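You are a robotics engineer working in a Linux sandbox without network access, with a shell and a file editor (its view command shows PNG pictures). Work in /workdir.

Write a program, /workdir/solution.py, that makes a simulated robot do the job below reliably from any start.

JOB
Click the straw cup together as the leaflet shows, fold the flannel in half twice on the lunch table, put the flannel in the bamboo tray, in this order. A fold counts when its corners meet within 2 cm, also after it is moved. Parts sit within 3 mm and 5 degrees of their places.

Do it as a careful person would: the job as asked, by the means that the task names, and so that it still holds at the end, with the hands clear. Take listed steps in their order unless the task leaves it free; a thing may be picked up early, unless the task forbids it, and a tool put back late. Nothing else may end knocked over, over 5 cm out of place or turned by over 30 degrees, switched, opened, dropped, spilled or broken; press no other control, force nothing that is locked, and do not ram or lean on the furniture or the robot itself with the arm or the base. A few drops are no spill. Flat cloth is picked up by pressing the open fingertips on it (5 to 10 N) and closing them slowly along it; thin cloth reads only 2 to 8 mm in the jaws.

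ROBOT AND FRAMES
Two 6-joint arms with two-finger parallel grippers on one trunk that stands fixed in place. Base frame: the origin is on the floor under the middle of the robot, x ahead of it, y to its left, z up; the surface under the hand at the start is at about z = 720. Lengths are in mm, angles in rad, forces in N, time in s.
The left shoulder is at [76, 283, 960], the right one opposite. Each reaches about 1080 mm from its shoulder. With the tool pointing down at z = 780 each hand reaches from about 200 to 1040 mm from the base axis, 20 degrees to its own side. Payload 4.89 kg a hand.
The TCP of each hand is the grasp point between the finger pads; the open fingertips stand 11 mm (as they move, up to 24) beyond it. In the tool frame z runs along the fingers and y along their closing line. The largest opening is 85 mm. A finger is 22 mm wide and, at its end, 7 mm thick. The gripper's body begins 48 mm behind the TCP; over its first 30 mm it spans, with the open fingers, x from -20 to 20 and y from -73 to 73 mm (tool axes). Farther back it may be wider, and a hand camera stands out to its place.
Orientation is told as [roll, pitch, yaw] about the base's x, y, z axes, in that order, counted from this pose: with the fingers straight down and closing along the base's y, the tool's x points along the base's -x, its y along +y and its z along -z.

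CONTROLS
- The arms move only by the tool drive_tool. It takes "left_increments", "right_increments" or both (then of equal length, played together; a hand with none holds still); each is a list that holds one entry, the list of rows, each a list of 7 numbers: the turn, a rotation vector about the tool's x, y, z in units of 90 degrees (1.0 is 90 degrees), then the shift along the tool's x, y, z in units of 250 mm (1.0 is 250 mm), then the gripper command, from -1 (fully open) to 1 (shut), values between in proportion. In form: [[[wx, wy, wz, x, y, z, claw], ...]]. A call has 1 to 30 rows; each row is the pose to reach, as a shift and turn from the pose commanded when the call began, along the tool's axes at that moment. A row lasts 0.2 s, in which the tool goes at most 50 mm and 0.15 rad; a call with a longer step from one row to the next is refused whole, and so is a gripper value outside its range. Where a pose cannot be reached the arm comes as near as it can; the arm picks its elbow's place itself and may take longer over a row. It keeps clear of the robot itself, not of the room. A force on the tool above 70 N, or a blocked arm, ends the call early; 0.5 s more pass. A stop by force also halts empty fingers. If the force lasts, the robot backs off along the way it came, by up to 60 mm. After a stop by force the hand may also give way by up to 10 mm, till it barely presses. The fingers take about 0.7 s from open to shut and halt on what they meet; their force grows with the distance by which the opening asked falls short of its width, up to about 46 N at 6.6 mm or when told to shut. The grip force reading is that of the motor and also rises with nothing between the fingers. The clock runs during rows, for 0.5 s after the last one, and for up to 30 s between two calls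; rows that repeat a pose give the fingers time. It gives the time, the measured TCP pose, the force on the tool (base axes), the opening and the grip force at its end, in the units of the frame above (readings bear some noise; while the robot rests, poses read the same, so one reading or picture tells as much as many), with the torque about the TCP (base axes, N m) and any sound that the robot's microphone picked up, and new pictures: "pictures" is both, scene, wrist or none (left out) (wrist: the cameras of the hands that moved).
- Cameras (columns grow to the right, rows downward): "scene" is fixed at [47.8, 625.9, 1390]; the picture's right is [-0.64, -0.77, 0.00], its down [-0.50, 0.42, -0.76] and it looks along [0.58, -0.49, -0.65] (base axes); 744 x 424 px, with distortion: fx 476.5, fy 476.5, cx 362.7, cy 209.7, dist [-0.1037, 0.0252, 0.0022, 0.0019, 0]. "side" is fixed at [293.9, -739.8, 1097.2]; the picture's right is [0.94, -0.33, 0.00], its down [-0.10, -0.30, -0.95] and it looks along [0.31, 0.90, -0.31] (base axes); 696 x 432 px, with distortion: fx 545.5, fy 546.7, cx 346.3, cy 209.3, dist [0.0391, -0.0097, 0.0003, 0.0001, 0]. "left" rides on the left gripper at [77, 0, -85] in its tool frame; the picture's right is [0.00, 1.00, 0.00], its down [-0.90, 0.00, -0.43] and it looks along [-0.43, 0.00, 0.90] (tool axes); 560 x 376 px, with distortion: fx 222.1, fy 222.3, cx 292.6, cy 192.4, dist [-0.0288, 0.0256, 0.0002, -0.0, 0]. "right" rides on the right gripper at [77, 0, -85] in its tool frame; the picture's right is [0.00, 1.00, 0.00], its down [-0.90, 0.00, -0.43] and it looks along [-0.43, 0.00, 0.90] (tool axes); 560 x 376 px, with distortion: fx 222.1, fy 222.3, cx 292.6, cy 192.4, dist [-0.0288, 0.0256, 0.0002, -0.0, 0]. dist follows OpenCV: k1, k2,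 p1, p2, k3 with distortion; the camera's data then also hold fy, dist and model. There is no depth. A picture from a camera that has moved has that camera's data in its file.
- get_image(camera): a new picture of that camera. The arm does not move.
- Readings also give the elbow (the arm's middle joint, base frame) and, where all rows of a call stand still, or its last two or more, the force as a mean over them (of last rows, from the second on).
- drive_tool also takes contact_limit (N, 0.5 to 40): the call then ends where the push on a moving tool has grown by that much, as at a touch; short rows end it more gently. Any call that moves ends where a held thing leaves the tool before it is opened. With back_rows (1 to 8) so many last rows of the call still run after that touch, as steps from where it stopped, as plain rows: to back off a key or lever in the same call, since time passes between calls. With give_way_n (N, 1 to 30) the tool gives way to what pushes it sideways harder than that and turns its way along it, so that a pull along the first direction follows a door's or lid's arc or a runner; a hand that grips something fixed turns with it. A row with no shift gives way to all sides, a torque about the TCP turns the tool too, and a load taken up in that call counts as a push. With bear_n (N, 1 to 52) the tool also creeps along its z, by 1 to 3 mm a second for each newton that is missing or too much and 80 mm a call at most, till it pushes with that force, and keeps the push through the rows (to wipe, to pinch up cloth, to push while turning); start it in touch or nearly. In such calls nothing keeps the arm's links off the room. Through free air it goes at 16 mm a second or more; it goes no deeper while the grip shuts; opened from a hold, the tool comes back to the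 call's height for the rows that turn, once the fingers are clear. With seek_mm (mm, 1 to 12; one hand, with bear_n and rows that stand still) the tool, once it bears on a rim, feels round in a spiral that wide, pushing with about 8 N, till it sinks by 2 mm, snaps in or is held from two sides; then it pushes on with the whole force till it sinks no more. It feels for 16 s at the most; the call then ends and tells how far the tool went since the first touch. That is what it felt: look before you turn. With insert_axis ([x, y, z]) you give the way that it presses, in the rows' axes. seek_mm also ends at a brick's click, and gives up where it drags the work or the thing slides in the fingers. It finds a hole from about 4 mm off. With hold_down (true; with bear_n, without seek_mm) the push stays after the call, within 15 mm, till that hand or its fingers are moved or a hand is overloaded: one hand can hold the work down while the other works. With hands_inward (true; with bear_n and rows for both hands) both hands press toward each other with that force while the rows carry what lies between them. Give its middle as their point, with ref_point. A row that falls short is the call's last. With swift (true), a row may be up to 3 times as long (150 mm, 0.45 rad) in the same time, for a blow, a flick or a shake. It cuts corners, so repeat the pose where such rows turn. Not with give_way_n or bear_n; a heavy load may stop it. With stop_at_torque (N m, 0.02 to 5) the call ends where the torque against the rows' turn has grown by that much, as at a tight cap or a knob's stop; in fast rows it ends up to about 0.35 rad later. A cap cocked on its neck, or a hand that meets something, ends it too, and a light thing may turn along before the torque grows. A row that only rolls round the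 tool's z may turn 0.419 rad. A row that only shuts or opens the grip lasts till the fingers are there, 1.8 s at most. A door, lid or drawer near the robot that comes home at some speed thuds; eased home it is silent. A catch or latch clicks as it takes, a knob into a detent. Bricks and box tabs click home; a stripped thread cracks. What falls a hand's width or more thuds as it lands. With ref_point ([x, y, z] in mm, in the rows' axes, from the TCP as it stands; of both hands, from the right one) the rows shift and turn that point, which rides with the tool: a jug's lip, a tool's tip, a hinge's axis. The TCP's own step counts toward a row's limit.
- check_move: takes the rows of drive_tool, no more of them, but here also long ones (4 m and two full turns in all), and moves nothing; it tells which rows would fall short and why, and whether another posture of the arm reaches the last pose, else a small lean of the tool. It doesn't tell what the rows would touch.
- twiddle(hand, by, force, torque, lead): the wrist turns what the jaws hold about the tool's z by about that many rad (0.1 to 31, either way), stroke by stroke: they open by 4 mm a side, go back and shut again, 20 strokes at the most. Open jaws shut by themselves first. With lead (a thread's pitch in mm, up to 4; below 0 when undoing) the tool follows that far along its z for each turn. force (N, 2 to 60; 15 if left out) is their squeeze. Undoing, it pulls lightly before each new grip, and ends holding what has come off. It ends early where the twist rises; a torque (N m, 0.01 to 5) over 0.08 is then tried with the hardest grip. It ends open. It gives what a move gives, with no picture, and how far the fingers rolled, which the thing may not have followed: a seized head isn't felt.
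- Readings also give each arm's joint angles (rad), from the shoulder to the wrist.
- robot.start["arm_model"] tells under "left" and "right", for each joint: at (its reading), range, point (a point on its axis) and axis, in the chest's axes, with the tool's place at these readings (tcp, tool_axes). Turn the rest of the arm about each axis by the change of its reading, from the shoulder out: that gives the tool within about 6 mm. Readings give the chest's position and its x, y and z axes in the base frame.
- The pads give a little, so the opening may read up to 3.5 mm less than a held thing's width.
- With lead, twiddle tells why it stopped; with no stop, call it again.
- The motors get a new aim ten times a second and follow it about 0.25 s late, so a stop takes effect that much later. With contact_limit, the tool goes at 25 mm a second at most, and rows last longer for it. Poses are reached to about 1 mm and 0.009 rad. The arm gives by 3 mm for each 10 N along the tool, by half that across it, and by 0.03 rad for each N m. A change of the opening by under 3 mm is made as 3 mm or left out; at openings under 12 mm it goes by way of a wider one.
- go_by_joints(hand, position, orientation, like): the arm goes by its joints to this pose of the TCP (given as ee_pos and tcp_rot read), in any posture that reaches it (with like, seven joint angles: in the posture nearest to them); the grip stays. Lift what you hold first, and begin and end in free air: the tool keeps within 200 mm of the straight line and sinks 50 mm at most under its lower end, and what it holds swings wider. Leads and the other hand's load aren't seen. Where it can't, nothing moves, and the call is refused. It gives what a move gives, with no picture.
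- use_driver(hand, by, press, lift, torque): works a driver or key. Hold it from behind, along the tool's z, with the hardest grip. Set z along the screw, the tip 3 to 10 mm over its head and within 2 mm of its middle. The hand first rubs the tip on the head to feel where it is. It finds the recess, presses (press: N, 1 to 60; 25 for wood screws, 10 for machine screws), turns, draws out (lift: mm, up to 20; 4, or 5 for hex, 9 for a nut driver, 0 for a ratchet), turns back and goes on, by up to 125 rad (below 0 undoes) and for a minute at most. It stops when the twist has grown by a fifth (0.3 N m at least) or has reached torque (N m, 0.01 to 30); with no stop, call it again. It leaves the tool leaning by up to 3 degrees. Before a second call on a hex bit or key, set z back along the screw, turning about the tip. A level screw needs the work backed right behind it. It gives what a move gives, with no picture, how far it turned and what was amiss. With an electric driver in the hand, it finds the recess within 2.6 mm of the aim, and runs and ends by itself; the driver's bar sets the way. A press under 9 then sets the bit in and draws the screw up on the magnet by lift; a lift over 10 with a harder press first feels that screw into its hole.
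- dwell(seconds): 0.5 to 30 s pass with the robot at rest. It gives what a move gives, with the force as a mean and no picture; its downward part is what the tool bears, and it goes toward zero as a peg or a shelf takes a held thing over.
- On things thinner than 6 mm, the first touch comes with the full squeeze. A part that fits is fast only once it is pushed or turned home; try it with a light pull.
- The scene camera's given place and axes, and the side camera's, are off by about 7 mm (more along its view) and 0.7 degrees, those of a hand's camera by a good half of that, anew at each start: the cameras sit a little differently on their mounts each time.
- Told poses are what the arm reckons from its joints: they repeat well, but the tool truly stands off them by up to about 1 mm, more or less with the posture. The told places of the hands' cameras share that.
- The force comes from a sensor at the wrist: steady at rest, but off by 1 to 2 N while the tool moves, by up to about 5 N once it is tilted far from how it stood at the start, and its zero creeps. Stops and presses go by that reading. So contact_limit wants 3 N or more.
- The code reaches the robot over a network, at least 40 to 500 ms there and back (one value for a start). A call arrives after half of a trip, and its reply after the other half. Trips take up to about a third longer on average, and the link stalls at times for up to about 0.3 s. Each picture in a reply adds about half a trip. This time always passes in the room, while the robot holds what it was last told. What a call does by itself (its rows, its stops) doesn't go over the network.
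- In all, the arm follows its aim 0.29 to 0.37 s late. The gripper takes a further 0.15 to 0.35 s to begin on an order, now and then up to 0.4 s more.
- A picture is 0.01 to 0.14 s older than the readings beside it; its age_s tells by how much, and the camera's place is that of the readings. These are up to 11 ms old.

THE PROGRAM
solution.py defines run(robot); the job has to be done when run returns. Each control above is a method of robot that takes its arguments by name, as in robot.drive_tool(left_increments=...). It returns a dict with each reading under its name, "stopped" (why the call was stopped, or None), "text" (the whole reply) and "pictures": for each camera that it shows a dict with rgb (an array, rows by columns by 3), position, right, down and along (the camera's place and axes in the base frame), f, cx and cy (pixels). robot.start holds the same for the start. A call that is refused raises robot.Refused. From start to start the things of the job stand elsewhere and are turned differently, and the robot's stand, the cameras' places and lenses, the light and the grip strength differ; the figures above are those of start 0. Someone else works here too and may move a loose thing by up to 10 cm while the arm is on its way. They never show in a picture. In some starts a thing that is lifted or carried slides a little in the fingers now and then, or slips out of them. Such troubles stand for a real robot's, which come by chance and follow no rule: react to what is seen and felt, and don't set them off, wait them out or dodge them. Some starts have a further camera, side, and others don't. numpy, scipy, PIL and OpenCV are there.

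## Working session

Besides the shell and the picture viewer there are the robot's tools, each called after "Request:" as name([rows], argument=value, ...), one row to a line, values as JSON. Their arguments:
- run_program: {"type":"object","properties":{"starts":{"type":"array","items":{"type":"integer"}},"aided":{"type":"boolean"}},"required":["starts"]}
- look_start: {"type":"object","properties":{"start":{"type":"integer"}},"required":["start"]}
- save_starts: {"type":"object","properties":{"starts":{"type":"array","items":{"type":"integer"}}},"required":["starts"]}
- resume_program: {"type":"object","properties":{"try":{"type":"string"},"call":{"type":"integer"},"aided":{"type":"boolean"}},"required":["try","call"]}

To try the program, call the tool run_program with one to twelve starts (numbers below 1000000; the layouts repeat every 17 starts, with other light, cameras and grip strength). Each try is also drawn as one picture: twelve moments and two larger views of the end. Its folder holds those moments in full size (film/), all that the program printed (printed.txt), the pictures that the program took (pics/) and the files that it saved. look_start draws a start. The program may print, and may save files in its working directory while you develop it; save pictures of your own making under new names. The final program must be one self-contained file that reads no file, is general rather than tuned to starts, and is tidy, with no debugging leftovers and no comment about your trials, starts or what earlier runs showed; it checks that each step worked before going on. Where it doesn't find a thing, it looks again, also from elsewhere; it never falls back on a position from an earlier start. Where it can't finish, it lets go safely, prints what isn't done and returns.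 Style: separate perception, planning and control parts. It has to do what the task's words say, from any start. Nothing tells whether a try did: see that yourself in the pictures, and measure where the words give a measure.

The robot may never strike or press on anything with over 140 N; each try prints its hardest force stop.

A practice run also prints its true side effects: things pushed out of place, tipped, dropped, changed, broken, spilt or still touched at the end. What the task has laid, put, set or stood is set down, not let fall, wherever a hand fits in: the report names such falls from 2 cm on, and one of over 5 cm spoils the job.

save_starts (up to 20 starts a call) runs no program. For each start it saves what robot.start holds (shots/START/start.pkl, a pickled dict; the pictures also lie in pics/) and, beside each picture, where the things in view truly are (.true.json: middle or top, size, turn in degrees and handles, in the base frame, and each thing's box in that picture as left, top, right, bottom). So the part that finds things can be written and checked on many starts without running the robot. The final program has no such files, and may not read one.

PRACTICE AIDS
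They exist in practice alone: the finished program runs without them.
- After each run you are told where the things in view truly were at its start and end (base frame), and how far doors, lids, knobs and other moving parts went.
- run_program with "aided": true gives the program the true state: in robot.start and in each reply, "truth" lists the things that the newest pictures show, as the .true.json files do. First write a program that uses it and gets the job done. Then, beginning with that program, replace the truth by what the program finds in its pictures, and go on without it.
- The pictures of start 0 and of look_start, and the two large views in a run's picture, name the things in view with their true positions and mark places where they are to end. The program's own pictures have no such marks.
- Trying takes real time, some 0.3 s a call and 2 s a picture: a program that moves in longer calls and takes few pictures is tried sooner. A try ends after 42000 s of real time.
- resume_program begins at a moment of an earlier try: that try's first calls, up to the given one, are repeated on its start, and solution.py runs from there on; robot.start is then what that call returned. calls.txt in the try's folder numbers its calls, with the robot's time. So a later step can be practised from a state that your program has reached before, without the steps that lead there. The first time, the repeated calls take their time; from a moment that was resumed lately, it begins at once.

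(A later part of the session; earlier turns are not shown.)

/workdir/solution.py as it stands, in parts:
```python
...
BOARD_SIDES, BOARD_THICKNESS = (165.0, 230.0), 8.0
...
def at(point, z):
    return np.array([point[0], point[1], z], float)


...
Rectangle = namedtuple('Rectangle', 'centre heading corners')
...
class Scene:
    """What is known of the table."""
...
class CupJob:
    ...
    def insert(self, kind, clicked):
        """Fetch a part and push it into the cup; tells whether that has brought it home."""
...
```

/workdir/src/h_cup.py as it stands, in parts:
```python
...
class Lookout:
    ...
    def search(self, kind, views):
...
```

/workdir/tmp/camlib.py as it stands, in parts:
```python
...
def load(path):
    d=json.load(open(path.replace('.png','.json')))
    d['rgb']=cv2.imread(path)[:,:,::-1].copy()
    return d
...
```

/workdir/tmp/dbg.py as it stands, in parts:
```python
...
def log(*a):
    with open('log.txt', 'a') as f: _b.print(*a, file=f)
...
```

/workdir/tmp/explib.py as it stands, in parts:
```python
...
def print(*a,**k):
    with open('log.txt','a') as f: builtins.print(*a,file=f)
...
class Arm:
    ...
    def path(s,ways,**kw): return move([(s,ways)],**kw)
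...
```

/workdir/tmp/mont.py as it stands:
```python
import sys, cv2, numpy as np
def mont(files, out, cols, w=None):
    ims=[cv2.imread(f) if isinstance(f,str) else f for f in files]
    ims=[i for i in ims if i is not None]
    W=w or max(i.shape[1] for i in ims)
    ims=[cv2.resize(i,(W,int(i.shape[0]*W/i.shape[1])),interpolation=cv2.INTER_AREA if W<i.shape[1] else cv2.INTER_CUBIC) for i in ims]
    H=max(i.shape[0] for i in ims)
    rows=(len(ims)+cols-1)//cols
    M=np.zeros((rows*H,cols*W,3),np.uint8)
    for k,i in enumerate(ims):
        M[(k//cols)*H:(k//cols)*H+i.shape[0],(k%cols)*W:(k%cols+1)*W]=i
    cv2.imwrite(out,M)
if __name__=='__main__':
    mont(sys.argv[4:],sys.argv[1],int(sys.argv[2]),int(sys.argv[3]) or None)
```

```bash
cd /workdir; for s in 442 443 444 445 446 447 448 450 451 452 453 454; do echo "== $s"; grep -h "!!\|RESULT\|DROPPED\|>> lay_aside\|<< lower_into\|>> tap_for" runs/058_start$s/log.txt | grep -v "!! add" | cut -c1-70 | sed 's/<< lower_into_cup/low/; s/>> tap_for_hole.*/tap/; s/>> lay_aside.*/ASIDE/; s/DROPPED straw \(....\).*/DROP\1/' | tr '\n' ';'; echo; done
```

```text
== 442
low  True;low  True;low  True;DROP0.13;tap;low  False;tap;low  True;RESULT [449.0, -419.0, 799.0] 0;DROP0.62;tap;low  True;RESULT [448.0, -419.0, 799.0] 0;DROP0.31;tap;low  True;RESULT [449.0, -419.0, 799.0] 0;
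== 443
low  True;low  True;low  True;DROP0.47;tap;low  False;tap;low  False;tap;low  False;tap;low  False;tap;low  False;tap;low  False;tap;low  True;RESULT [501.0, -419.0, 799.0] 0;DROP0.25;tap;low  False;tap;low  False;tap;low  True;RESULT [500.0, -420.0, 799.0] 0;DROP0.45;tap;low  True;RESULT [500.0, -420.0, 799.0] 0;
== 444
low  True;low  True;low  True;DROP0.76;tap;low  True;RESULT [397.0, -467.0, 799.0] 0;DROP0.60;!! look_closely: the right hand does not reach;!! reach_for: the right hand does not reach;!! pick_up: the right hand does not reach;!! look_closely: the right hand does not reach;!! reach_for: the right hand does not reach;!! pick_up: the right hand does not reach;!! look_closely: the right hand does not reach;!! reach_for: the right hand does not reach;!! pick_up: the right hand does not reach;!! look_closely: the right hand does not reach;!! reach_for: the right hand does not reach;!! pick_up: the right hand does not reach;!! look_closely: the right hand does not reach;!! reach_for: the right hand does not reach;!! pick_up: the right hand does not reach;
== 445
low  True;low  True;low  True;DROP0.34;ASIDE;tap;low  True;RESULT [546.0, -477.0, 799.0] 0;DROP0.41;tap;low  True;RESULT [547.0, -479.0, 799.0] 0;DROP0.83;tap;low  True;RESULT [548.0, -478.0, 799.0] 0;
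== 446
low  True;low  True;low  True;DROP0.51;tap;low  True;RESULT [546.0, -519.0, 799.0] 0;DROP0.34;tap;low  True;RESULT [546.0, -519.0, 799.0] 0;DROP0.20;tap;low  True;RESULT [546.0, -518.0, 799.0] 0;
== 447
low  True;!! bring_over_cup: the band has slipped out of the fingers;low  True;low  True;DROP0.97;tap;!! lower_into_cup: the straw has slipped out of the fingers;!! search_widely: the straw is nowhere to be seen;!! look_closely: the straw is nowhere to be seen;!! reach_for: the straw is nowhere to be seen;!! pick_up: the straw is nowhere to be seen;!! search_widely: the straw is nowhere to be seen;!! look_closely: the straw is nowhere to be seen;!! reach_for: the straw is nowhere to be seen;!! pick_up: the straw is nowhere to be seen;!! search_widely: the straw is nowhere to be seen;!! look_closely: the straw is nowhere to be seen;!! reach_for: the straw is nowhere to be seen;!! pick_up: the straw is nowhere to be seen;!! search_widely: the straw is nowhere to be seen;!! look_closely: the straw is nowhere to be seen;!! reach_for: the straw is nowhere to be seen;!! pick_up: the straw is nowhere to be seen;
== 448
low  True;low  True;low  True;DROP0.15;tap;low  False;tap;low  True;RESULT [547.0, -432.0, 799.0] 0;DROP0.13;tap;low  True;RESULT [548.0, -432.0, 799.0] 0;DROP0.34;tap;low  True;RESULT [549.0, -433.0, 799.0] 0;
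== 450
!! move_holder: the holder has slipped out of the fingers;low  True;low  True;low  True;DROP0.24;tap;low  False;tap;low  True;RESULT [546.0, -368.0, 799.0] 0;DROP0.92;ASIDE;tap;low  True;RESULT [547.0, -367.0, 799.0] 0;DROP0.66;tap;low  False;tap;low  True;RESULT [548.0, -367.0, 799.0] 0;
== 451
low  True;low  True;!! search_widely: the holder is nowhere to be seen;!! sight_cup: the holder is nowhere to be seen;!! bring_over_cup: the holder is nowhere to be seen;!! search_widely: the holder is nowhere to be seen;!! take_stock: the holder is nowhere to be seen;!! search_widely: the holder is nowhere to be seen;!! take_stock: the holder is nowhere to be seen;!! search_widely: the holder is nowhere to be seen;!! take_stock: the holder is nowhere to be seen;!! search_widely: the holder is nowhere to be seen;!! take_stock: the holder is nowhere to be seen;!! search_widely: the holder is nowhere to be seen;!! take_stock: the holder is nowhere to be seen;
== 452
!! bring_over_cup: the liner has slipped out of the fingers;!! search_widely: the liner is nowhere to be seen;!! look_closely: the liner is nowhere to be seen;!! reach_for: the liner is nowhere to be seen;!! pick_up: the liner is nowhere to be seen;!! search_widely: the liner is nowhere to be seen;!! look_closely: the liner is nowhere to be seen;!! reach_for: the liner is nowhere to be seen;!! pick_up: the liner is nowhere to be seen;!! search_widely: the liner is nowhere to be seen;!! look_closely: the liner is nowhere to be seen;!! reach_for: the liner is nowhere to be seen;!! pick_up: the liner is nowhere to be seen;!! search_widely: the liner is nowhere to be seen;!! look_closely: the liner is nowhere to be seen;!! reach_for: the liner is nowhere to be seen;!! pick_up: the liner is nowhere to be seen;!! search_widely: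 the liner is nowhere to be seen;!! look_closely: the liner is nowhere to be seen;!! reach_for: the liner is nowhere to be seen;!! pick_up: the liner is nowhere to be seen;
== 453
low  True;low  True;low  True;DROP0.23;tap;low  True;RESULT [546.0, -520.0, 799.0] 0;DROP0.54;tap;low  True;RESULT [546.0, -520.0, 799.0] 0;DROP0.24;tap;low  True;RESULT [546.0, -520.0, 799.0] 0;
== 454
low  True;low  True;low  True;DROP0.10;tap;low  False;tap;low  True;RESULT [499.0, -369.0, 799.0] 0;DROP0.13;tap;low  False;tap;low  True;RESULT [499.0, -370.0, 799.0] 0;DROP0.94;tap;low  True;RESULT [500.0, -370.0, 799.0] 0;
```

```bash
cd /workdir && awk '/>> add liner/,0' runs/058_start451/log.txt | cut -c1-210 | grep -v "SEEN\|EDGE" | head -130
```

```text
>> add liner
>> pick_up liner
>> reach_for liner
>> look_closely liner
   89.0 r n12 [646.0, -272.0, 140.0] > [645.6, -272.5, 141.0] y90 l0 F[0.3, 0.5, 1.3] g82.2/0.1 wrist  
   91.1 r n6 [730.0, -272.0, 140.0] > [729.2, -272.1, 140.9] y90 l0 F[0.4, 1.0, 0.9] g82.2/0.0 wrist  
   93.2 r n6 [688.0, -317.0, 140.0] > [687.7, -317.4, 140.3] y90 l0 F[0.1, -0.1, 0.9] g82.2/0.1 wrist  
<< search liner liner mid [687.4, -317.8, 54.1] ax [0.0, 0.005, 1.0] ERR [0.4, 0.2, 1.1] tilt 0/0
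<< look_closely  liner mid [687.7, -317.4, 53.0] ax [0.0, 0.0, 1.0] ERR [0.7, 0.6, 0.0] tilt 0/0
   95.9 r n3 [687.7, -317.4, 140.0] > [687.7, -317.4, 140.3] y90 l0 F[0.2, -0.2, 0.8] g82.2/0.0  
   98.7 r n10 [687.7, -317.4, 92.7] > [687.5, -317.4, 93.6] y90 l0 F[0.2, 0.6, 1.4] g82.2/0.1 6  
   100.1 r n3 [687.7, -317.4, 92.7] > [687.5, -317.4, 93.7] y90 l0 F[0.4, 0.3, 1.3] g82.2/0.1 wrist  
   AGREE 0.46 liner mid [687.4, -318.0, 53.0] ax [-0.001, 0.013, 1.0] ERR [0.4, 0.0, 0.0] tilt 1/0
<< reach_for  (liner mid [687.7, -317.4, 53.0] ax [0.0, 0.0, 1.0] ERR [0.7, 0.6, 0.0] tilt 0/0, Way([687.7, -317.4, 92.7] yaw 90 lean 0))
   102.7 r n2 [687.7, -317.4, 92.7] > [687.5, -317.4, 93.9] y90 l0 F[0.7, 0.1, 1.2] g60.1/43.8  
<< pick_up  (liner mid [0.1, 0.0, 40.9] ax [-0.002, -0.0, -1.0], Way([687.7, -317.4, 92.7] yaw 90 lean 0))
>> bring_over_cup liner mid [0.1, 0.0, 40.9] ax [-0.002, -0.0, -1.0]
>> sight_cup holder . 85.90
   108.1 r n23 [574.3, -588.3, 175.9] > [573.8, -589.0, 175.9] y-15 l0 F[-0.1, 0.8, 0.1] g60.1/43.6 wrist  
   AGREE 0.94 holder mid [499.7, -568.1, 23.0] ax [0.0, 0.0, 1.0] ERR [-0.3, 0.9, 0.0] tilt 0/0
<< sight_cup  .
<< bring_over_cup  liner mid [3.5, 0.3, 38.7] ax [-0.032, 0.007, -0.999]
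   HELD liner mid [570.8, -587.8, 137.1] ax [0.026, -0.002, 1.0] ERR [-3.2, 1.2, 2.1] tilt 1/1
>> lower_into_cup liner mid [3.5, 0.3, 38.7] ax [-0.032, 0.007, -0.999]
   110.2 r n5 [501.7, -569.2, 171.8] > [501.3, -569.8, 171.8] y-15 l2 F[0.4, 0.6, 0.6] g60.1/43.4  
   112.6 r n8 [501.7, -569.2, 133.8] > [501.2, -569.7, 134.1] y-15 l2 F[-0.7, 0.8, 0.9] g60.1/43.4 5  
   113.8 r n2 [502.2, -569.1, 133.8] > [502.1, -569.0, 133.9] y-15 l2 F[-1.0, 0.4, 0.2] g60.1/43.5  
   114.9 r n2 [501.8, -569.8, 133.8] > [501.4, -570.0, 133.7] y-15 l2 F[-0.6, -0.2, -0.1] g60.1/43.6  
   116.1 r n2 [502.1, -569.4, 133.8] > [501.4, -570.0, 133.6] y-15 l2 F[-0.2, 0.3, 0.3] g60.1/43.2  
   117.6 r n14 [502.1, -569.4, 79.8] > [501.4, -569.8, 129.7] y-15 l2 F[-0.2, 0.2, 1.6] g60.1/43.7 9 stopped in row 4 (right hand): the force on the tool changed by as much as  
>> feel_for_hole
   122.0 r n3 [501.4, -569.8, 129.7] > [495.6, -567.7, 119.6] y-15 l1 F[-1.8, 1.9, 4.5] g59.5/42.9 12 4 [0.030995035071904136, -0.011993946602191222, 0.9994475739356193] stopped in row 3 (right hand): it sank a
   123.0 r n1 [495.6, -567.7, 121.0] > [495.5, -567.7, 119.8] y-15 l1 F[-1.1, 1.3, 1.9] g59.5/43.1  
   124.2 r n10 [495.5, -567.7, 79.8] > [495.6, -567.8, 119.9] y-15 l1 F[-0.5, 1.4, 2.5] g59.5/43.1 9 stopped in row 3 (right hand): the force on the tool changed by as much as  
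<< lower_into_cup  True
>> press 22.00 0.10 .
   125.4 r n2 [495.6, -567.8, 117.3] > [495.4, -567.8, 119.8] y-15 l1 F[-1.4, 1.0, 6.1] g59.5/42.7  
   126.8 r n3 [495.6, -567.8, 113.8] > [495.0, -567.7, 119.2] y-15 l2 F[-3.3, 2.2, 16.4] g59.5/43.4  
   128.0 r n2 [495.6, -567.8, 112.1] > [495.3, -567.7, 119.3] y-15 l1 F[-6.8, 2.5, 19.8] g59.5/42.7  
   129.1 r n2 [495.6, -567.8, 111.4] > [495.2, -567.8, 119.1] y-15 l1 F[-6.7, 4.6, 21.5] g59.5/43.3  
   130.1 r n1 [495.6, -567.8, 117.9] > [495.4, -567.9, 119.1] y-15 l1 F[-1.4, 1.2, 5.9] g59.5/42.6  
   131.1 r n1 [495.6, -567.8, 119.6] > [495.9, -567.3, 119.6] y-15 l1 F[-0.6, -0.8, 1.7] g59.5/42.7  
   132.7 r n2 [495.6, -567.8, 119.6] > [495.9, -567.3, 119.6] y-15 l1 F[0.6, 0.3, 0.6] g82.5/0.0  
   134.1 r n3 [494.9, -568.3, 158.6] > [495.4, -568.3, 158.4] y-15 l1 F[0.2, 0.6, 0.1] g82.5/0.2  
>> add band
>> pick_up band
>> reach_for band
>> look_closely band
   137.2 r n11 [742.5, -420.8, 174.0] > [742.9, -420.8, 174.2] y-50 l0 F[0.0, 0.7, 1.0] g85.2/0.0 wrist  
   139.3 r n6 [678.1, -474.8, 174.0] > [678.1, -474.5, 174.1] y-50 l0 F[0.1, 0.4, 0.5] g85.2/0.0 wrist  
   141.4 r n6 [681.4, -413.3, 174.0] > [681.0, -413.4, 174.5] y-50 l0 F[0.0, -0.4, 0.6] g85.2/0.0 wrist  
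<< search band band mid [681.0, -412.8, 16.3] ax [0.013, -0.01, 1.0] ERR [-0.0, 1.2, 1.3] tilt 1/0
<< look_closely  band mid [681.1, -413.1, 15.0] ax [0.0, 0.0, 1.0] ERR [0.1, 0.9, 0.0] tilt 0/0
   143.4 r n3 [681.1, -413.1, 174.0] > [680.9, -413.4, 174.6] y-50 l0 F[0.0, -0.2, 0.4] g85.2/0.1  
   150.2 r n30 [681.1, -413.1, 27.9] > [681.4, -412.8, 27.7] y-50 l0 F[-0.6, 0.5, 0.9] g85.2/0.0 6  
   151.6 r n3 [681.1, -413.1, 27.9] > [681.5, -412.8, 27.9] y-50 l0 F[-0.4, 0.6, 0.9] g85.2/0.1 wrist  
   AGREE 0.99 band mid [681.8, -413.6, 15.0] ax [-0.005, 0.017, 1.0] ERR [0.8, 0.4, 0.0] tilt 1/0
<< reach_for  (band mid [681.1, -413.1, 15.0] ax [0.0, 0.0, 1.0] ERR [0.1, 0.9, 0.0] tilt 0/0, Way([681.1, -413.1, 27.9] yaw -50 lean 0))
   154.1 r n2 [681.1, -413.1, 27.9] > [681.4, -412.8, 28.1] y-50 l0 F[-0.2, 0.5, 1.3] g65.1/44.2  
<< pick_up  (band mid [0.0, 0.0, 13.1] ax [-0.002, 0.0, -1.0], Way([681.1, -413.1, 27.9] yaw -50 lean 0))
>> bring_over_cup band mid [0.0, 0.0, 13.1] ax [-0.002, 0.0, -1.0]
>> sight_cup liner . 20.10
   158.4 r n17 [566.6, -606.7, 136.1] > [566.3, -607.1, 135.9] y-30 l0 F[-0.3, -0.1, 1.0] g65.1/43.8 wrist  
   AGREE 0.02 liner mid [499.8, -568.0, 53.0] ax [0.0, 0.0, 1.0] ERR [10.8, -2.0, -25.0] tilt 0/27
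<< search_seated liner None
>> search_widely holder
   162.5 r n15 [600.0, -210.0, 335.0] > [599.4, -209.8, 335.4] y-0 l0 F[0.2, 0.1, 0.1] g65.1/43.7 wrist  
<< search_seated liner None
   165.2 r n8 [600.0, -210.0, 335.0] > [599.9, -210.0, 335.0] y-0 l25 F[0.9, 0.1, 0.6] g65.1/43.5 wrist  
<< search_seated liner None
   168.6 r n11 [520.0, -480.0, 335.0] > [520.1, -480.0, 334.8] y0 l15 F[0.9, 0.4, 0.1] g65.1/43.7 wrist  
<< search_seated liner liner mid [472.4, -567.1, 53.0] ax [0.0, 0.0, 1.0] ERR [-16.6, -1.1, -25.0] tilt 0/27
<< search_widely  holder mid [472.4, -567.1, 23.0] ax [0.0, 0.0, 1.0] ERR [-29.6, 2.9, 0.0] tilt 0/0
   172.1 r n12 [549.6, -567.1, 136.1] > [550.2, -567.3, 135.9] y0 l0 F[0.0, 0.8, 1.2] g65.1/43.2 wrist  
   AGREE 0.27 liner mid [471.3, -564.4, 53.0] ax [0.0, 0.0, 1.0] ERR [-17.7, 1.6, -25.0] tilt 0/27
<< sight_cup  .
<< bring_over_cup  band mid [-0.7, 0.8, 12.6] ax [0.009, -0.003, -1.0]
   HELD band mid [551.0, -566.5, 123.3] ax [-0.014, -0.003, 1.0] ERR [0.0, 0.5, 0.3] tilt 1/0
>> lower_into_cup band mid [-0.7, 0.8, 12.6] ax [0.009, -0.003, -1.0]
   174.2 r n5 [470.7, -565.1, 133.7] > [471.1, -565.0, 133.2] y0 l0 F[0.0, 0.9, 0.6] g65.1/43.4  
   175.7 r n3 [470.7, -565.1, 121.7] > [471.1, -565.0, 122.0] y0 l0 F[0.0, 0.4, 3.5] g65.1/43.0 5  
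   176.9 r n2 [470.1, -565.3, 121.7] > [470.7, -565.6, 121.7] y0 l0 F[0.6, 0.2, 1.5] g65.1/42.8  
   178.1 r n2 [470.0, -564.8, 121.7] > [470.0, -565.1, 122.3] y0 l0 F[1.5, 0.3, 2.3] g65.1/42.6  
   179.3 r n2 [470.6, -564.8, 121.7] > [471.3, -565.0, 121.6] y0 l0 F[0.4, 0.3, 3.4] g65.1/42.7  
   180.8 r n17 [470.6, -564.8, 53.7] > [471.2, -565.1, 115.4] y-0 l0 F[0.7, -0.1, 1.7] g64.8/42.7 9 stopped in row 4 (right hand): the force on the tool changed by as much as  
>> feel_for_hole
   184.9 r n3 [471.2, -565.1, 115.4] > [471.8, -564.6, 102.5] y-0 l0 F[1.5, -0.1, 6.8] g64.5/40.3 12 4 [-0.004999979166692708, -8.470329472543003e-22, 0.9999875000260416] stopped in row 3 (right hand): it sank 
   185.9 r n1 [471.8, -564.6, 104.5] > [471.8, -564.9, 103.2] y-0 l0 F[2.7, 1.1, 4.5] g64.5/40.5  
<< lower_into_cup  True
>> press 22.00 1.20 .
   187.1 r n2 [471.8, -564.9, 100.9] > [470.9, -564.1, 102.0] y-0 l0 F[0.3, 0.7, 4.5] g64.5/40.0  
   188.4 r n3 [471.8, -564.9, 96.6] > [472.2, -564.9, 98.9] y-0 l0 F[0.9, 0.6, 9.1] g64.5/40.1  
   189.8 r n3 [471.8, -564.9, 92.4] > [471.6, -564.7, 97.0] y-0 l1 F[-0.7, 2.2, 13.3] g64.5/39.8  
   191.0 r n2 [471.8, -564.9, 89.4] > [471.4, -564.5, 95.9] y-0 l1 F[-2.1, 2.2, 18.6] g64.5/39.7  
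   192.2 r n2 [471.8, -564.9, 88.0] > [471.6, -564.5, 95.0] y-0 l1 F[-2.3, 2.5, 21.8] g64.5/40.1  
   193.2 r n1 [471.8, -564.9, 94.2] > [471.8, -564.8, 96.9] y-0 l0 F[3.7, 0.4, 8.7] g64.5/39.4  
   194.1 r n1 [471.8, -564.9, 96.5] > [471.8, -564.5, 97.9] y-0 l0 F[2.5, -0.5, 6.5] g64.5/39.9  
   195.1 r n1 [471.8, -564.9, 98.0] > [472.2, -565.2, 99.1] y-0 l0 F[2.4, 0.8, 3.9] g64.5/39.5  
   197.3 r n2 [471.8, -564.9, 98.0] > [472.0, -564.9, 99.1] y-0 l0 F[-0.3, 0.4, 0.5] g85.2/0.1  
   198.7 r n3 [471.8, -565.1, 124.0] > [470.6, -564.8, 124.1] y-0 l0 F[0.2, 0.5, 0.5] g85.2/0.0  
>> add lid
>> pick_up lid
>> reach_for lid
>> look_closely lid
   202.2 r n13 [642.4, -275.1, 90.0] > [641.3, -275.0, 89.5] y-0 l0 F[0.2, 0.3, 1.1] g60.5/0.1 wrist  
   204.3 r n6 [642.4, -359.1, 90.0] > [641.6, -359.0, 89.5] y0 l0 F[0.4, 1.1, 0.5] g60.5/0.1 wrist  
   206.3 r n6 [597.4, -317.1, 90.0] > [596.6, -316.9, 89.5] y0 l0 F[-0.2, 0.0, 0.3] g60.5/0.0 wrist  
<< search lid lid mid [597.5, -316.7, 21.6] ax [0.017, 0.016, 1.0] ERR [0.5, 1.3, -0.4] tilt 1/0
<< look_closely  lid mid [597.4, -316.8, 22.0] ax [0.0, 0.0, 1.0] ERR [0.4, 1.2, 0.0] tilt 0/0
   208.7 r n3 [597.4, -316.8, 90.0] > [596.7, -316.9, 89.6] y-0 l0 F[0.0, 0.0, 0.5] g48.4/0.1  
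   211.3 r n9 [597.4, -316.8, 47.3] > [596.5, -316.6, 47.0] y-0 l0 F[-0.1, 0.5, 0.6] g48.4/0.1 6  
   212.7 r n3 [597.4, -316.8, 47.3] > [596.5, -316.7, 47.1] y-0 l0 F[-0.3, 0.5, 0.7] g48.4/0.1 wrist  
   AGREE 0.42 lid mid [597.8, -316.9, 22.0] ax [0.031, 0.007, 0.999] ERR [0.8, 1.1, 0.0] tilt 2/0
<< reach_for  (lid mid [597.4, -316.8, 22.0] ax [0.0, 0.0, 1.0] ERR [0.4, 1.2, 0.0] tilt 0/0, Way([597.4, -316.8, 47.3] yaw 0 lean 0))
   214.6 r n2 [597.4, -316.8, 47.3] > [596.5, -316.6, 47.1] y-0 l0 F[-0.3, 0.7, 1.2] g22.0/43.9  
<< pick_up  (lid mid [-1.0, 0.0, 25.1] ax [0.004, -0.0, -1.0], Way([597.4, -316.8, 47.3] yaw 0 lean 0))
>> bring_over_cup lid mid [-1.0, 0.0, 25.1] ax [0.004, -0.0, -1.0]
>> sight_cup liner . 39.10
   218.8 r n17 [545.3, -584.2, 155.1] > [544.5, -584.1, 155.0] y-15 l0 F[0.4, 0.5, 0.3] g22.0/44.0 wrist  
   AGREE 0.05 liner mid [468.7, -564.1, 53.0] ax [0.0, 0.0, 1.0] ERR [-15.3, 2.9, -20.0] tilt 0/66
<< search_seated liner None
>> search_widely holder
   222.7 r n14 [600.0, -210.0, 335.0] > [599.4, -210.0, 334.2] y-0 l0 F[0.1, 0.1, 0.3] g22.0/43.3 wrist  
<< search_seated liner None
   225.4 r n8 [600.0, -210.0, 335.0] > [599.6, -209.9, 335.1] y-0 l25 F[0.5, 1.0, 0.5] g22.0/44.0 wrist  
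<< search_seated liner None
   228.8 r n11 [520.0, -480.0, 335.0] > [519.3, -479.6, 334.7] y0 l15 F[-0.1, 0.8, 0.6] g22.0/43.6 wrist  
<< search_seated liner None
   232.7 r n14 [650.0, -50.0, 335.0] > [649.3, -49.7, 334.6] y30 l10 F[0.2, 0.8, -0.1] g21.7/44.3 wrist  
<< search_seated liner None
```

```bash
cd /workdir && cat > tmp/held.py <<'E'
import re,glob,sys,numpy as np,collections
np.set_printoptions(precision=1,suppress=True,linewidth=200)
D=collections.defaultdict(list)
for f in sorted(sum((glob.glob(f'runs/{p}_*/log.txt') for p in sys.argv[1:]),[])):
    L=open(f).read().split('\n'); prior=None
    for i,l in enumerate(L):
        m=re.match(r'>> bring_over_cup (\w+) mid (\[.*?\]) ax (\[.*?\])',l)
        if m: prior=(np.array(eval(m[2])),np.array(eval(m[3])))
        m=re.match(r'<< bring_over_cup  (\w+) mid (\[.*?\]) ax (\[.*?\])',l)
        if m:
            h=re.search(r'ERR (\[.*?\]) tilt (\d+)/(\d+)',L[i+1])
            if not h: continue
            y=[re.search(r' y(-?\d+) l(\d+)',x) for x in L[i-8:i]]; y=[x for x in y if x][-1]
            yaw=np.radians(int(y[1])); e=np.array(eval(h[1]))
            if int(y[2])>20: continue
            R=np.array([[np.cos(yaw),-np.sin(yaw),0],[np.sin(yaw),np.cos(yaw),0],[0,0,1]])@np.diag([-1,1,-1])
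            et=e@R; ch=np.array(eval(m[2]))-prior[0]
            D[m[1]].append((f.split('/')[1],et,et-ch,np.degrees(np.array(eval(m[3]))-prior[1])[:2],int(h[3])))
for k,v in D.items():
    F=np.array([x[1] for x in v]);P=np.array([x[2] for x in v])
    print(k,len(v),'fit mean',F.mean(0),'sd',F.std(0),'| prior mean',P.mean(0),'sd',P.std(0))
    for x in v:
        if max(abs(x[1][:2]).max(),abs(x[2][:2]).max())>1.7 or abs(x[2][2])>3: print('    ',*x)
E
python3 tmp/held.py '02[0-9]' 030 056 058
```

```text
liner 26 fit mean [ 0.1  0.1 -1.3] sd [1.1 0.6 0.7] | prior mean [-0.1 -0.1 -0.1] sd [0.8 0.4 0.3]
     030_start180 [-3.1  0.5 -0.5] [-1.1  0.3 -0.9] [1.4 0.2] 0
     058_start451 [ 3.4  0.3 -2.1] [0.  0.  0.1] [-1.7  0.4] 1
     058_start453 [ 2.1 -0.4 -2. ] [ 0.4 -0.4 -0.1] [ 0.1 -0.1] 0
band 25 fit mean [-0.2  0.2 -0.2] sd [0.9 0.5 1.3] | prior mean [-0.1 -0.1  0.3] sd [0.7 0.4 1.4]
     030_start180 [-2.7  0.3  1.6] [-0.9 -0.2  0.4] [ 1.4 -0.1] 0
     058_start447 [-1.6  0.7  5.4] [-0.4  0.5  7. ] [-2.   0.1] 1
lid 24 fit mean [ 0.1  0.1 -0.6] sd [0.9 0.4 0.8] | prior mean [ 0.1 -0.  -0. ] sd [0.8 0.4 0.4]
     058_start454 [ 1.7 -0.6 -0.7] [ 1.2 -0.9  0.1] [-2.2  0.1] 0
straw 16 fit mean [-1.   0.3  0.6] sd [0.7 0.9 0.5] | prior mean [-0.2  0.3 -0.1] sd [0.8 0.6 0.6]
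     030_start172 [-2.   0.9  0.6] [-1.1  0.8  0.1] [0.6 0.2] 0
     030_start180 [-2.7  0.8  0.7] [-1.5  1.   0.4] [0.6 1.3] 1
     030_start184 [-1.8  1.5  0.6] [-0.8  1.4 -0.2] [0.3 1.1] 1
     058_start442 [-1.8  1.1  1.2] [-1.7  0.3  0.1] [ 0.1 -0.4] 1
mouthpiece 9 fit mean [-0.3  0.   0.3] sd [0.7 0.3 0.3] | prior mean [-0.  -0.   0.1] sd [0.6 0.3 0.4]
cover 18 fit mean [-0.1 -0.1  0.1] sd [0.9 0.4 0.7] | prior mean [ 0.1 -0.1 -0.1] sd [0.9 0.3 0.4]
     030_start178 [ 1.4  0.1 -0.1] [ 1.9  0.1 -0.3] [ 0.9 -0.1] 0
```

```bash
cd /workdir && grep -n -B12 -m1 "!! look_closely" runs/058_start444/log.txt | cut -c1-330; echo; grep -B22 -m1 "!! lower_into" runs/058_start447/log.txt | cut -c1-230; echo; grep -B9 -A3 -m1 "!! bring_over" runs/058_start452/log.txt | cut -c1-230; grep -B9 -A3 -m1 "!! bring_over" runs/058_start447/log.txt | cut -c1-230; python3 - <<'E'
import json,glob
for f in sorted(glob.glob('/workdir/shots/*/pics/*scene*.true.json'))[:17]:
    d=json.load(open(f)); d=d if isinstance(d,list) else d.get('things',d)
    t=[x for x in d if 'leaflet' in x['name']]; b=[x for x in d if 'lunch' in x['name']]
    if t: print(f.split('/')[3],t[0].get('centre'),t[0].get('size'),t[0].get('yaw'),b and (b[0].get('top'),b[0].get('size')))
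E
```

```text
299-   SEEN lid mid [395.2, -467.3, 103.0] ax [0.0, 0.0, 1.0] ERR [-1.8, 1.7, 0.0] tilt 0/0
300-   SEEN straw mid [569.9, -462.4, 7.2] ax [0.897, -0.443, -0.002] ERR [-1.1, 0.6, 1.2] tilt 90/88
301->> add straw
302-   314.2 r n1 [492.1, -334.4, 245.0] > [492.7, -334.4, 245.1] y99 l0 F[0.3, -1.0, 0.9] g85.2/0.0  
303->> sight_cup lid . 24
304-   316.7 r n9 [383.3, -391.2, 159.0] > [383.5, -391.1, 159.2] y99 l0 F[-0.5, -0.6, 0.4] g85.2/0.1 wrist  
305-   AGREE 0.95 lid mid [395.9, -467.9, 103.0] ax [0.0, 0.0, 1.0] ERR [-1.1, 1.1, 0.0] tilt 0/0
306-<< sight_cup  .
307-   SEEN lid mid [395.9, -467.9, 103.0] ax [0.0, 0.0, 1.0] ERR [-1.1, 1.1, 0.0] tilt 0/0
308->> pick_up straw
309->> reach_for straw
310->> look_closely straw
311:!! look_closely: the right hand does not reach

   327.6 r n10 [579.6, -311.9, 268.0] > [579.2, -312.9, 268.2] y117 l32 F[-2.1, 0.7, 0.5] g15.1/35.0  
   331.5 r n14 [547.2, -440.7, 290.5] > [547.5, -441.5, 291.3] y90 l57 F[0.9, -1.0, -2.0] g15.1/34.6 wrist  
<< bring_over_cup  straw mid [39.3, -0.3, 53.6] ax [-0.828, -0.001, -0.561]
   HELD straw mid [547.8, -418.2, 229.0] ax [-0.0, -0.015, 1.0] ERR [-0.2, 1.8, 0.0] tilt 1/1
>> lower_into_cup straw mid [39.3, -0.3, 53.6] ax [-0.828, -0.001, -0.561]
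   333.1 r n3 [546.9, -442.8, 257.6] > [546.7, -443.3, 258.0] y90 l56 F[0.9, -1.3, -2.1] g15.1/34.6  
>> aim_straw straw mid [39.3, -0.3, 53.6] ax [-0.828, -0.001, -0.561]
   334.5 r n3 [546.9, -442.8, 250.6] > [546.7, -443.1, 251.2] y90 l56 F[0.3, -1.2, -2.0] g15.1/34.5 wrist  
<< aim_straw  straw mid [39.3, -0.3, 54.2] ax [-0.833, -0.002, -0.553]
   HELD straw mid [547.0, -420.2, 188.3] ax [0.001, 0.008, 1.0] ERR [0.0, 2.8, -0.7] tilt 0/0
   336.0 r n2 [546.8, -444.1, 245.7] > [547.5, -444.6, 246.2] y90 l56 F[0.8, -1.0, -1.9] g15.1/34.5 5  
   337.2 r n2 [547.0, -443.6, 245.7] > [547.5, -444.6, 246.1] y90 l56 F[0.7, -0.9, -1.8] g15.1/34.6  
   338.4 r n2 [547.3, -443.0, 245.7] > [547.2, -443.1, 246.1] y90 l56 F[0.5, -1.2, -2.0] g15.1/35.2  
   339.6 r n2 [547.9, -444.0, 245.7] > [548.0, -443.9, 246.0] y90 l56 F[0.7, -1.1, -2.7] g15.1/34.2  
>> tap_for_hole 241.72 25
   340.9 r n3 [547.9, -444.0, 245.7] > [548.0, -443.9, 246.0] y90 l56 F[0.9, -1.1, -2.7] g15.1/34.5  
   342.7 r n20 [547.9, -444.0, 216.7] > [548.1, -444.9, 241.5] y90 l56 F[0.8, -1.1, -1.0] g15.1/34.8 3.5 stopped in row 5 (right hand): the force on the tool changed by as much as  
   344.0 r n3 [549.7, -444.0, 245.7] > [549.1, -443.4, 245.7] y90 l56 F[0.3, -1.0, -2.6] g15.1/34.6  
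   345.7 r n20 [549.7, -444.0, 216.7] > [549.2, -443.4, 241.5] y90 l56 F[0.7, -0.7, -1.1] g15.1/35.1 3.5 stopped in row 5 (right hand): the force on the tool changed by as much as  
   347.1 r n3 [548.8, -442.4, 245.7] > [548.6, -442.7, 245.6] y90 l56 F[1.2, -1.2, -1.8] g15.1/34.9  
   351.9 r n20 [548.8, -442.4, 216.7] > [549.3, -442.8, 216.5] y90 l56 F[1.7, -1.1, -2.2] g15.1/34.3 3.5  
   356.6 r n22 [548.8, -442.4, 129.7] > [549.3, -443.0, 143.7] y90 l56 F[1.0, -0.9, -2.5] g0.0/25.4 9 stopped in row 21 (right hand): the force on the tool changed by as much as 
!! lower_into_cup: the straw has slipped out of the fingers

   114.1 r n2 [807.4, -219.5, 89.5] > [807.5, -219.4, 90.2] y90 l13 F[0.8, -0.1, 2.6] g58.8/38.7  
<< pick_up  (liner mid [0.1, 0.0, 40.4] ax [-0.001, 0.0, -1.0], Way([807.4, -219.5, 89.5] yaw 90 lean 12))
>> bring_over_cup liner mid [0.1, 0.0, 40.4] ax [-0.001, 0.0, -1.0]
>> sight_cup holder . 85.39
   116.5 r n22 [622.3, -475.0, 175.4] > [795.5, -237.6, 236.3] y84 l12 F[0.2, 0.2, -0.4] g0.0/14.0 wrist stopped in row 6 (right hand): the held thing left the tool; the commanded  
   121.2 r n17 [622.3, -475.0, 175.4] > [622.2, -475.1, 175.6] y0 l0 F[0.2, 0.5, 0.0] g0.0/30.6 wrist  
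   AGREE 0.93 holder mid [545.3, -475.9, 23.0] ax [0.0, 0.0, 1.0] ERR [-0.7, 0.1, 0.0] tilt 0/0
<< sight_cup  .
   SEEN holder mid [545.3, -475.9, 23.0] ax [0.0, 0.0, 1.0] ERR [-0.7, 0.1, 0.0] tilt 0/0
!! bring_over_cup: the liner has slipped out of the fingers
!! add: the liner has slipped out of the fingers
>> let_go
>> let_go
   142.6 r n2 [736.8, -262.6, 27.9] > [737.5, -262.6, 29.4] y-50 l0 F[0.1, 0.1, 2.4] g64.7/35.1  
<< pick_up  (band mid [0.5, 0.0, 14.4] ax [0.0, 0.0, -1.0], Way([736.8, -262.6, 27.9] yaw -50 lean 0))
>> bring_over_cup band mid [0.5, 0.0, 14.4] ax [0.0, 0.0, -1.0]
>> sight_cup liner . 21.40
   144.3 r n17 [614.1, -460.7, 137.4] > [736.3, -264.9, 170.7] y-50 l0 F[0.0, -1.2, -0.9] g26.5/2.1 wrist stopped in row 6 (right hand): the held thing left the tool; the commanded  
   147.6 r n12 [614.1, -460.7, 137.4] > [613.6, -460.7, 137.6] y-30 l0 F[-0.2, -0.2, -0.1] g0.0/25.2 wrist  
   AGREE 0.97 liner mid [546.5, -421.1, 53.0] ax [0.0, 0.0, 1.0] ERR [0.5, 1.9, 0.0] tilt 0/0
<< sight_cup  .
   SEEN liner mid [546.5, -421.1, 53.0] ax [0.0, 0.0, 1.0] ERR [0.5, 1.9, 0.0] tilt 0/0
!! bring_over_cup: the band has slipped out of the fingers
!! add: the band has slipped out of the fingers
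>> let_go
>> let_go
0 [914.0, 163.0, 853.0] [420.0, 193.0, 265.0] -75.0 ([750.0, 100.0, 720.0], [760.0, 1360.0])
12 [982.0, 232.0, 853.0] [420.0, 193.0, 265.0] -81.0 ([800.0, 150.0, 720.0], [760.0, 1360.0])
13 [922.0, -15.0, 853.0] [420.0, 193.0, 265.0] -89.0 ([750.0, 50.0, 720.0], [760.0, 1360.0])
15 [974.0, 219.0, 853.0] [420.0, 193.0, 265.0] -77.0 ([800.0, 100.0, 720.0], [760.0, 1360.0])
2 [868.0, 147.0, 853.0] [420.0, 193.0, 265.0] -104.0 ([700.0, 50.0, 720.0], [760.0, 1360.0])
9 [978.0, 37.0, 853.0] [420.0, 193.0, 265.0] -90.0 ([800.0, -50.0, 720.0], [760.0, 1360.0])
```

```bash
cd /workdir && sed -n 292,330p runs/058_start444/log.txt | cut -c1-250; cat > /tmp/t.py <<'E'
import sys; sys.path.insert(0,'/workdir')
from solution import *
import pickle
st=pickle.load(open('/workdir/shots/2/start.pkl','rb'))
base=at(st['arm_model']['right']['point'][0],0); print(base)
for k in ('point','axis','range','at'): print(k, st['arm_model']['right'][k])
s=Scene(); s.edge=297; s.board=Rectangle(np.array([545.,-295,8]),0,BOARD_SIDES) if len(Rectangle._fields if hasattr(Rectangle,'_fields') else [1,2,3])==3 else None
print(s.board)
E
python3 /tmp/t.py; grep -n -A14 "^class Rectangle" src/*.py
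```

```text
<< find_rectangle (., ., .) Rect([543.7, -295.3, 8.0] 0.0)
   EDGE 297.0 -403.0 board Rect([543.7, -295.3, 8.0] 0.0) [545.0, -295.0, 742.0] mount [-0.33, 4.27, -7.26, -0.23, -0.33, -0.19] table 720.0
   SEEN holder mid [395.2, -467.3, 23.0] ax [0.0, 0.0, 1.0] ERR [-1.8, 1.7, 0.0] tilt 0/0
   SEEN mouthpiece mid [494.6, -304.1, 22.0] ax [-0.003, 0.006, 1.0] ERR [-0.4, 0.9, -1.0] tilt 0/0
   SEEN cover mid [498.8, -374.3, 41.9] ax [0.005, -0.003, 1.0] ERR [-1.2, 0.7, -0.1] tilt 0/0
   SEEN liner mid [395.2, -467.3, 53.0] ax [0.0, 0.0, 1.0] ERR [-1.8, 1.7, 0.0] tilt 0/0
   SEEN band mid [395.2, -467.3, 53.0] ax [0.0, 0.0, 1.0] ERR [-0.8, 0.7, 0.0] tilt 0/0
   SEEN lid mid [395.2, -467.3, 103.0] ax [0.0, 0.0, 1.0] ERR [-1.8, 1.7, 0.0] tilt 0/0
   SEEN straw mid [569.9, -462.4, 7.2] ax [0.897, -0.443, -0.002] ERR [-1.1, 0.6, 1.2] tilt 90/88
>> add straw
   314.2 r n1 [492.1, -334.4, 245.0] > [492.7, -334.4, 245.1] y99 l0 F[0.3, -1.0, 0.9] g85.2/0.0  
>> sight_cup lid . 24
   316.7 r n9 [383.3, -391.2, 159.0] > [383.5, -391.1, 159.2] y99 l0 F[-0.5, -0.6, 0.4] g85.2/0.1 wrist  
   AGREE 0.95 lid mid [395.9, -467.9, 103.0] ax [0.0, 0.0, 1.0] ERR [-1.1, 1.1, 0.0] tilt 0/0
<< sight_cup  .
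   SEEN lid mid [395.9, -467.9, 103.0] ax [0.0, 0.0, 1.0] ERR [-1.1, 1.1, 0.0] tilt 0/0
>> pick_up straw
>> reach_for straw
>> look_closely straw
!! look_closely: the right hand does not reach
!! reach_for: the right hand does not reach
!! pick_up: the right hand does not reach
!! add: the right hand does not reach
>> let_go
>> let_go
   321.1 r n3 [506.3, -475.7, 174.6] > [506.1, -475.7, 174.7] y151 l0 F[-0.4, -0.1, 0.2] g84.3/0.0  
   322.2 r n2 [506.3, -475.7, 215.0] > [506.1, -475.7, 214.3] y151 l0 F[-0.6, -0.2, 0.1] g84.3/0.1  
>> take_stock
   327.5 r n23 [499.8, -400.8, 245.0] > [499.9, -400.4, 244.9] y-14 l0 F[-0.1, -0.9, -0.2] g84.3/0.0  
   330.6 r n12 [497.1, -370.2, 245.0] > [497.5, -369.9, 245.0] y-81 l0 F[-0.2, -0.8, 0.5] g84.3/0.1 wrist  
   334.5 r n16 [511.8, -350.1, 245.0] > [512.3, -349.9, 244.5] y9 l0 F[-0.3, -0.2, 0.7] g84.3/0.0 wrist  
   338.5 r n16 [491.7, -335.4, 245.0] > [491.9, -335.7, 244.6] y99 l0 F[-0.3, -0.7, 1.0] g84.3/0.1 wrist  
<< search_seated lid lid mid [395.1, -467.4, 103.0] ax [0.0, 0.0, 1.0] ERR [-1.9, 1.6, 0.0] tilt 0/0
<< search straw straw mid [569.9, -462.5, 7.3] ax [0.896, -0.444, -0.005] ERR [-1.1, 0.5, 1.3] tilt 90/88
<< search mouthpiece mouthpiece mid [494.6, -304.2, 20.2] ax [0.008, 0.008, 1.0] ERR [-0.4, 0.8, -2.8] tilt 1/0
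<< search cover cover mid [498.9, -374.3, 41.4] ax [0.001, -0.002, 1.0] ERR [-1.1, 0.7, -0.6] tilt 0/0
<< find_rectangle (., ., .) Rect([545.7, -295.8, 8.0] 0.0)
   EDGE 297.0 -403.0 board Rect([545.7, -295.8, 8.0] 0.0) [545.0, -295.0, 742.0] mount [-0.33, 4.27, -7.26, -0.23, -0.33, -0.19] table 720.0
   SEEN holder mid [395.1, -467.4, 23.0] ax [0.0, 0.0, 1.0] ERR [-1.9, 1.6, 0.0] tilt 0/0
[  60. -420.    0.]
point [[60.0, -420.0, 0.0], [34.5, -284.4, 0.0], [34.5, -284.4, 0.0], [71.7, -410.7, 424.8], [450.4, -339.5, 352.5], [426.9, -214.7, 352.5], [525.2, -196.1, 252.5]]
axis [[0.0, 0.0, 1.0], [-0.1847, 0.9828, 0.0], [0.0, 0.0, 0.0], [-0.1847, 0.9828, 0.0], [0.1847, -0.9828, 0.0], [-0.9828, -0.1847, -0.0003], [0.0002, 0.001, -1.0]]
range [[-2.96706, 2.96706], [-1.65806, 1.95477], [0.0, 0.0], [0.03491, 2.86234], [-1.15192, 4.76475], [-2.96706, 2.96706], [-3.05433, 3.05433]]
at [0.18588, 0.03107, 0.0, 1.72526, 1.75667, 1.56992, 0.1857]
Rectangle(centre=array([ 545., -295.,    8.]), heading=0, corners=(165.0, 230.0))
```

```bash
cd /workdir && cat > tmp/low.py <<'E'
import re,glob,sys,numpy as np,collections
SEAT=dict(liner=8,band=46,lid=89,straw=17,mouthpiece=131,cover=101);H=dict(liner=90,band=14,lid=28,straw=124,mouthpiece=30,cover=68)
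D=collections.defaultdict(list)
for f in sorted(sum((glob.glob(f'runs/{p}_*/log.txt') for p in sys.argv[1:]),[])):
    L=open(f).read().split('\n')
    for i,l in enumerate(L):
        m=re.match(r'>> lower_into_cup (\w+) mid (\[.*?\]) ax (\[.*?\])',l)
        if m: k=m[1]; mid=np.array(eval(m[2])); ax=np.array(eval(m[3])); i0=i
        if l.startswith('<< lower_into_cup'):
            seg=L[i0:i]; z=[re.search(r'> \[.*?, .*?, (.*?)\] y',x) for x in seg]; z=[float(x[1]) for x in z if x][-1]
            foot=z+mid@ax-H[k]/2
            feel=sum('>> feel' in x for x in seg); taps=sum(' 3.5 ' in x for x in seg)
            D[k+(' side' if ax[2]>-.8 else '')].append(f"{'' if 'True' in l else 'NO'}{foot-SEAT[k]:.0f}{'f' if feel else ''}{'t%d'%taps if taps else ''}")
for k,v in D.items(): print(k,' '.join(v))
E
python3 tmp/low.py '02[0-9]' 030 056 058; grep -h "HELD straw" runs/058*/log.txt | wc -l; for s in 443 450 454; do grep -A1 "<< aim_straw" runs/058_start$s/log.txt | grep -v "^--" | paste - - | sed 's/<< aim_straw  straw mid//; s/HELD straw mid//' | cut -c1-170; done
```

```text
liner -2 0 0 0 -0 0 0 1 -0 -0 -0 -0 -0 0 -0 1 1 1 -1 1 0 0 28f 0 0
band -0 -0 -0 1 0 -1 0 0 -3f 0 -0 -0 1 1 -2 1 0 0 -0 -2f -4 0 38f 0 0
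lid 2 1 1 1 -0f -1f -0 1 1f 4 2f 1 0 0 1 0 1 0f 2 1 1 -1f 1 0f
straw -0t1 -1t1 -0t1 -1t1 -1t1 3t1 -0t1 -1t1 -0t1 -0t1 -1t1 -0t1 1t2 -0t2 -1t1 -1t1
mouthpiece 4 5 4 4 1 4f 5 5 -0
cover NO13f 2 0f 0f 2 NO16f -1 1f NO16f NO16f 1 1 2 1 1 -1f -0f -0f
mouthpiece side 5 NO10f NO10f 5f 3 1 3
straw side NO100t19 -1t3 -1t1 NO100t19 NO99t19 NO99t19 NO100t19 NO99t19 NO99t19 -1t3 NO100t19 NO99t19 -1t1 0t1 -1t1 -0t1 -0t2 1t16 2t1 -2t1 NO84t11 -0t3 0t1 -1t6 NO99t19 -2t1 -2t1 NO98t19 -0t1 1t16 0t1 1t16 NO100t19 -1t1 NO100t19 -2t1 -0t1
80
 [-44.6, -0.7, 44.9] ax [0.89, 0.009, -0.455]	    [498.0, -421.2, 187.7] ax [-0.0, 0.047, 0.999] ERR [1.0, -2.2, -2.3] tilt 3/0
 [-44.8, -0.7, 45.4] ax [0.893, 0.008, -0.45]	    [499.0, -420.3, 187.1] ax [-0.002, 0.042, 0.999] ERR [1.0, -3.3, -2.9] tilt 2/0
 [-45.0, -0.5, 45.9] ax [0.893, 0.007, -0.449]	    [500.1, -420.3, 187.2] ax [0.001, 0.043, 0.999] ERR [0.1, -3.3, -2.8] tilt 2/0
 [-43.3, -1.1, 45.0] ax [0.883, 0.017, -0.469]	    [499.8, -422.9, 186.9] ax [-0.007, 0.046, 0.999] ERR [0.8, -2.9, -2.1] tilt 3/1
 [-44.0, -0.4, 44.6] ax [0.892, 0.008, -0.452]	    [499.9, -420.4, 187.4] ax [-0.003, 0.032, 0.999] ERR [-0.1, -2.4, -2.6] tilt 2/1
 [-44.4, -0.5, 44.9] ax [0.892, 0.005, -0.452]	    [500.5, -420.3, 187.5] ax [-0.005, 0.04, 0.999] ERR [0.5, -2.3, -2.5] tilt 2/0
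 [-41.8, 0.5, 50.1] ax [0.839, -0.014, -0.544]	    [500.8, -418.8, 187.3] ax [-0.004, -0.026, 1.0] ERR [0.8, 2.2, -1.7] tilt 1/0
 [-45.2, -0.0, 44.2] ax [0.894, -0.001, -0.448]	    [500.6, -421.6, 186.9] ax [0.002, 0.036, 0.999] ERR [0.6, -2.6, -2.1] tilt 2/1
 [-44.6, 0.2, 44.8] ax [0.897, -0.002, -0.442]	    [501.2, -416.3, 187.0] ax [-0.0, -0.032, 0.999] ERR [0.2, 2.7, -2.0] tilt 2/0
 [-45.8, 0.2, 42.5] ax [0.923, -0.0, -0.386]	    [500.6, -420.6, 187.9] ax [-0.0, 0.028, 1.0] ERR [0.6, 0.4, -2.1] tilt 2/0
 [43.9, -1.1, 43.7] ax [-0.909, 0.008, -0.416]	    [500.9, -419.6, 187.8] ax [-0.004, 0.0, 1.0] ERR [-0.1, 1.4, -0.2] tilt 0/1
 [-45.0, -0.2, 44.5] ax [0.893, -0.002, -0.449]	    [547.6, -370.6, 187.8] ax [0.006, 0.038, 0.999] ERR [0.6, -1.6, -2.2] tilt 2/1
 [-46.4, -0.3, 42.8] ax [0.919, 0.008, -0.393]	    [546.5, -367.1, 186.9] ax [-0.006, -0.025, 1.0] ERR [0.5, -0.1, -3.1] tilt 1/0
 [-45.5, -0.4, 44.5] ax [0.895, 0.004, -0.445]	    [546.1, -369.0, 184.5] ax [-0.003, -0.006, 1.0] ERR [0.1, -0.0, -2.5] tilt 0/0
 [-44.4, -0.2, 44.2] ax [0.892, -0.007, -0.452]	    [547.8, -369.8, 187.1] ax [-0.0, 0.041, 0.999] ERR [0.8, -1.8, -1.9] tilt 2/0
 [-45.2, -0.3, 42.0] ax [0.918, 0.003, -0.396]	    [548.0, -365.8, 187.2] ax [-0.001, -0.024, 1.0] ERR [1.0, 0.2, -3.8] tilt 1/0
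 [-46.2, -0.0, 43.2] ax [0.897, 0.017, -0.441]	    [496.8, -371.5, 188.1] ax [0.004, 0.035, 0.999] ERR [-0.2, -1.5, -0.9] tilt 2/1
 [-47.5, 0.1, 40.8] ax [0.918, 0.015, -0.396]	    [497.2, -366.5, 187.5] ax [0.005, -0.024, 1.0] ERR [-0.8, 1.5, -1.5] tilt 1/1
 [-44.8, -0.5, 45.3] ax [0.893, 0.024, -0.45]	    [497.6, -372.8, 188.1] ax [0.002, 0.042, 0.999] ERR [-0.4, -1.8, -1.9] tilt 2/0
 [-45.4, -1.5, 43.7] ax [0.913, 0.015, -0.408]	    [498.5, -367.6, 187.7] ax [-0.001, 0.001, 1.0] ERR [-1.5, -0.6, -1.3] tilt 0/0
 [43.5, -0.2, 44.3] ax [-0.901, 0.02, -0.433]	    [497.4, -370.3, 188.5] ax [0.002, 0.002, 1.0] ERR [-1.6, 0.7, 0.5] tilt 0/0
```

```bash
cd /workdir && ls runs/058_start443/pics | grep png | wc -l; python3 - <<'E'
import cv2,sys,glob,json,numpy as np
sys.path.insert(0,'tmp')
from mont import mont
ims=[]
for d in ('058_start443','058_start450','058_start454'):
    k=0
    for f in sorted(glob.glob(f'runs/{d}/pics/*right.png')):
        j=json.load(open(f[:-4]+'.json')); 
        p=j['position']; a=j['along']
        if p[2]>720+230 and abs(a[2])<.95 and (abs(j['down'][2])>.3) and p[2]<720+365 and abs(j['right'][2])<.1 and (p[2]>720+335 or a[2]>-.4) and abs(a[2]+.9)>.03:
            i=cv2.imread(f); c=i[200:330,225:365] if a[2]<-.4 else i[20:280,155:435]
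            c=cv2.resize(c,(420,390),interpolation=cv2.INTER_CUBIC); cv2.putText(c,f[-13:-10]+' %.0f'%(p[2]-720),(5,20),0,.7,(0,0,255),2); ims.append(c); k+=1
    print(d,k)
mont(ims[:6]+ims[-6:],'tmp/a.png',4,400)
E
```

```text
100
058_start443 11
058_start450 5
058_start454 5
```

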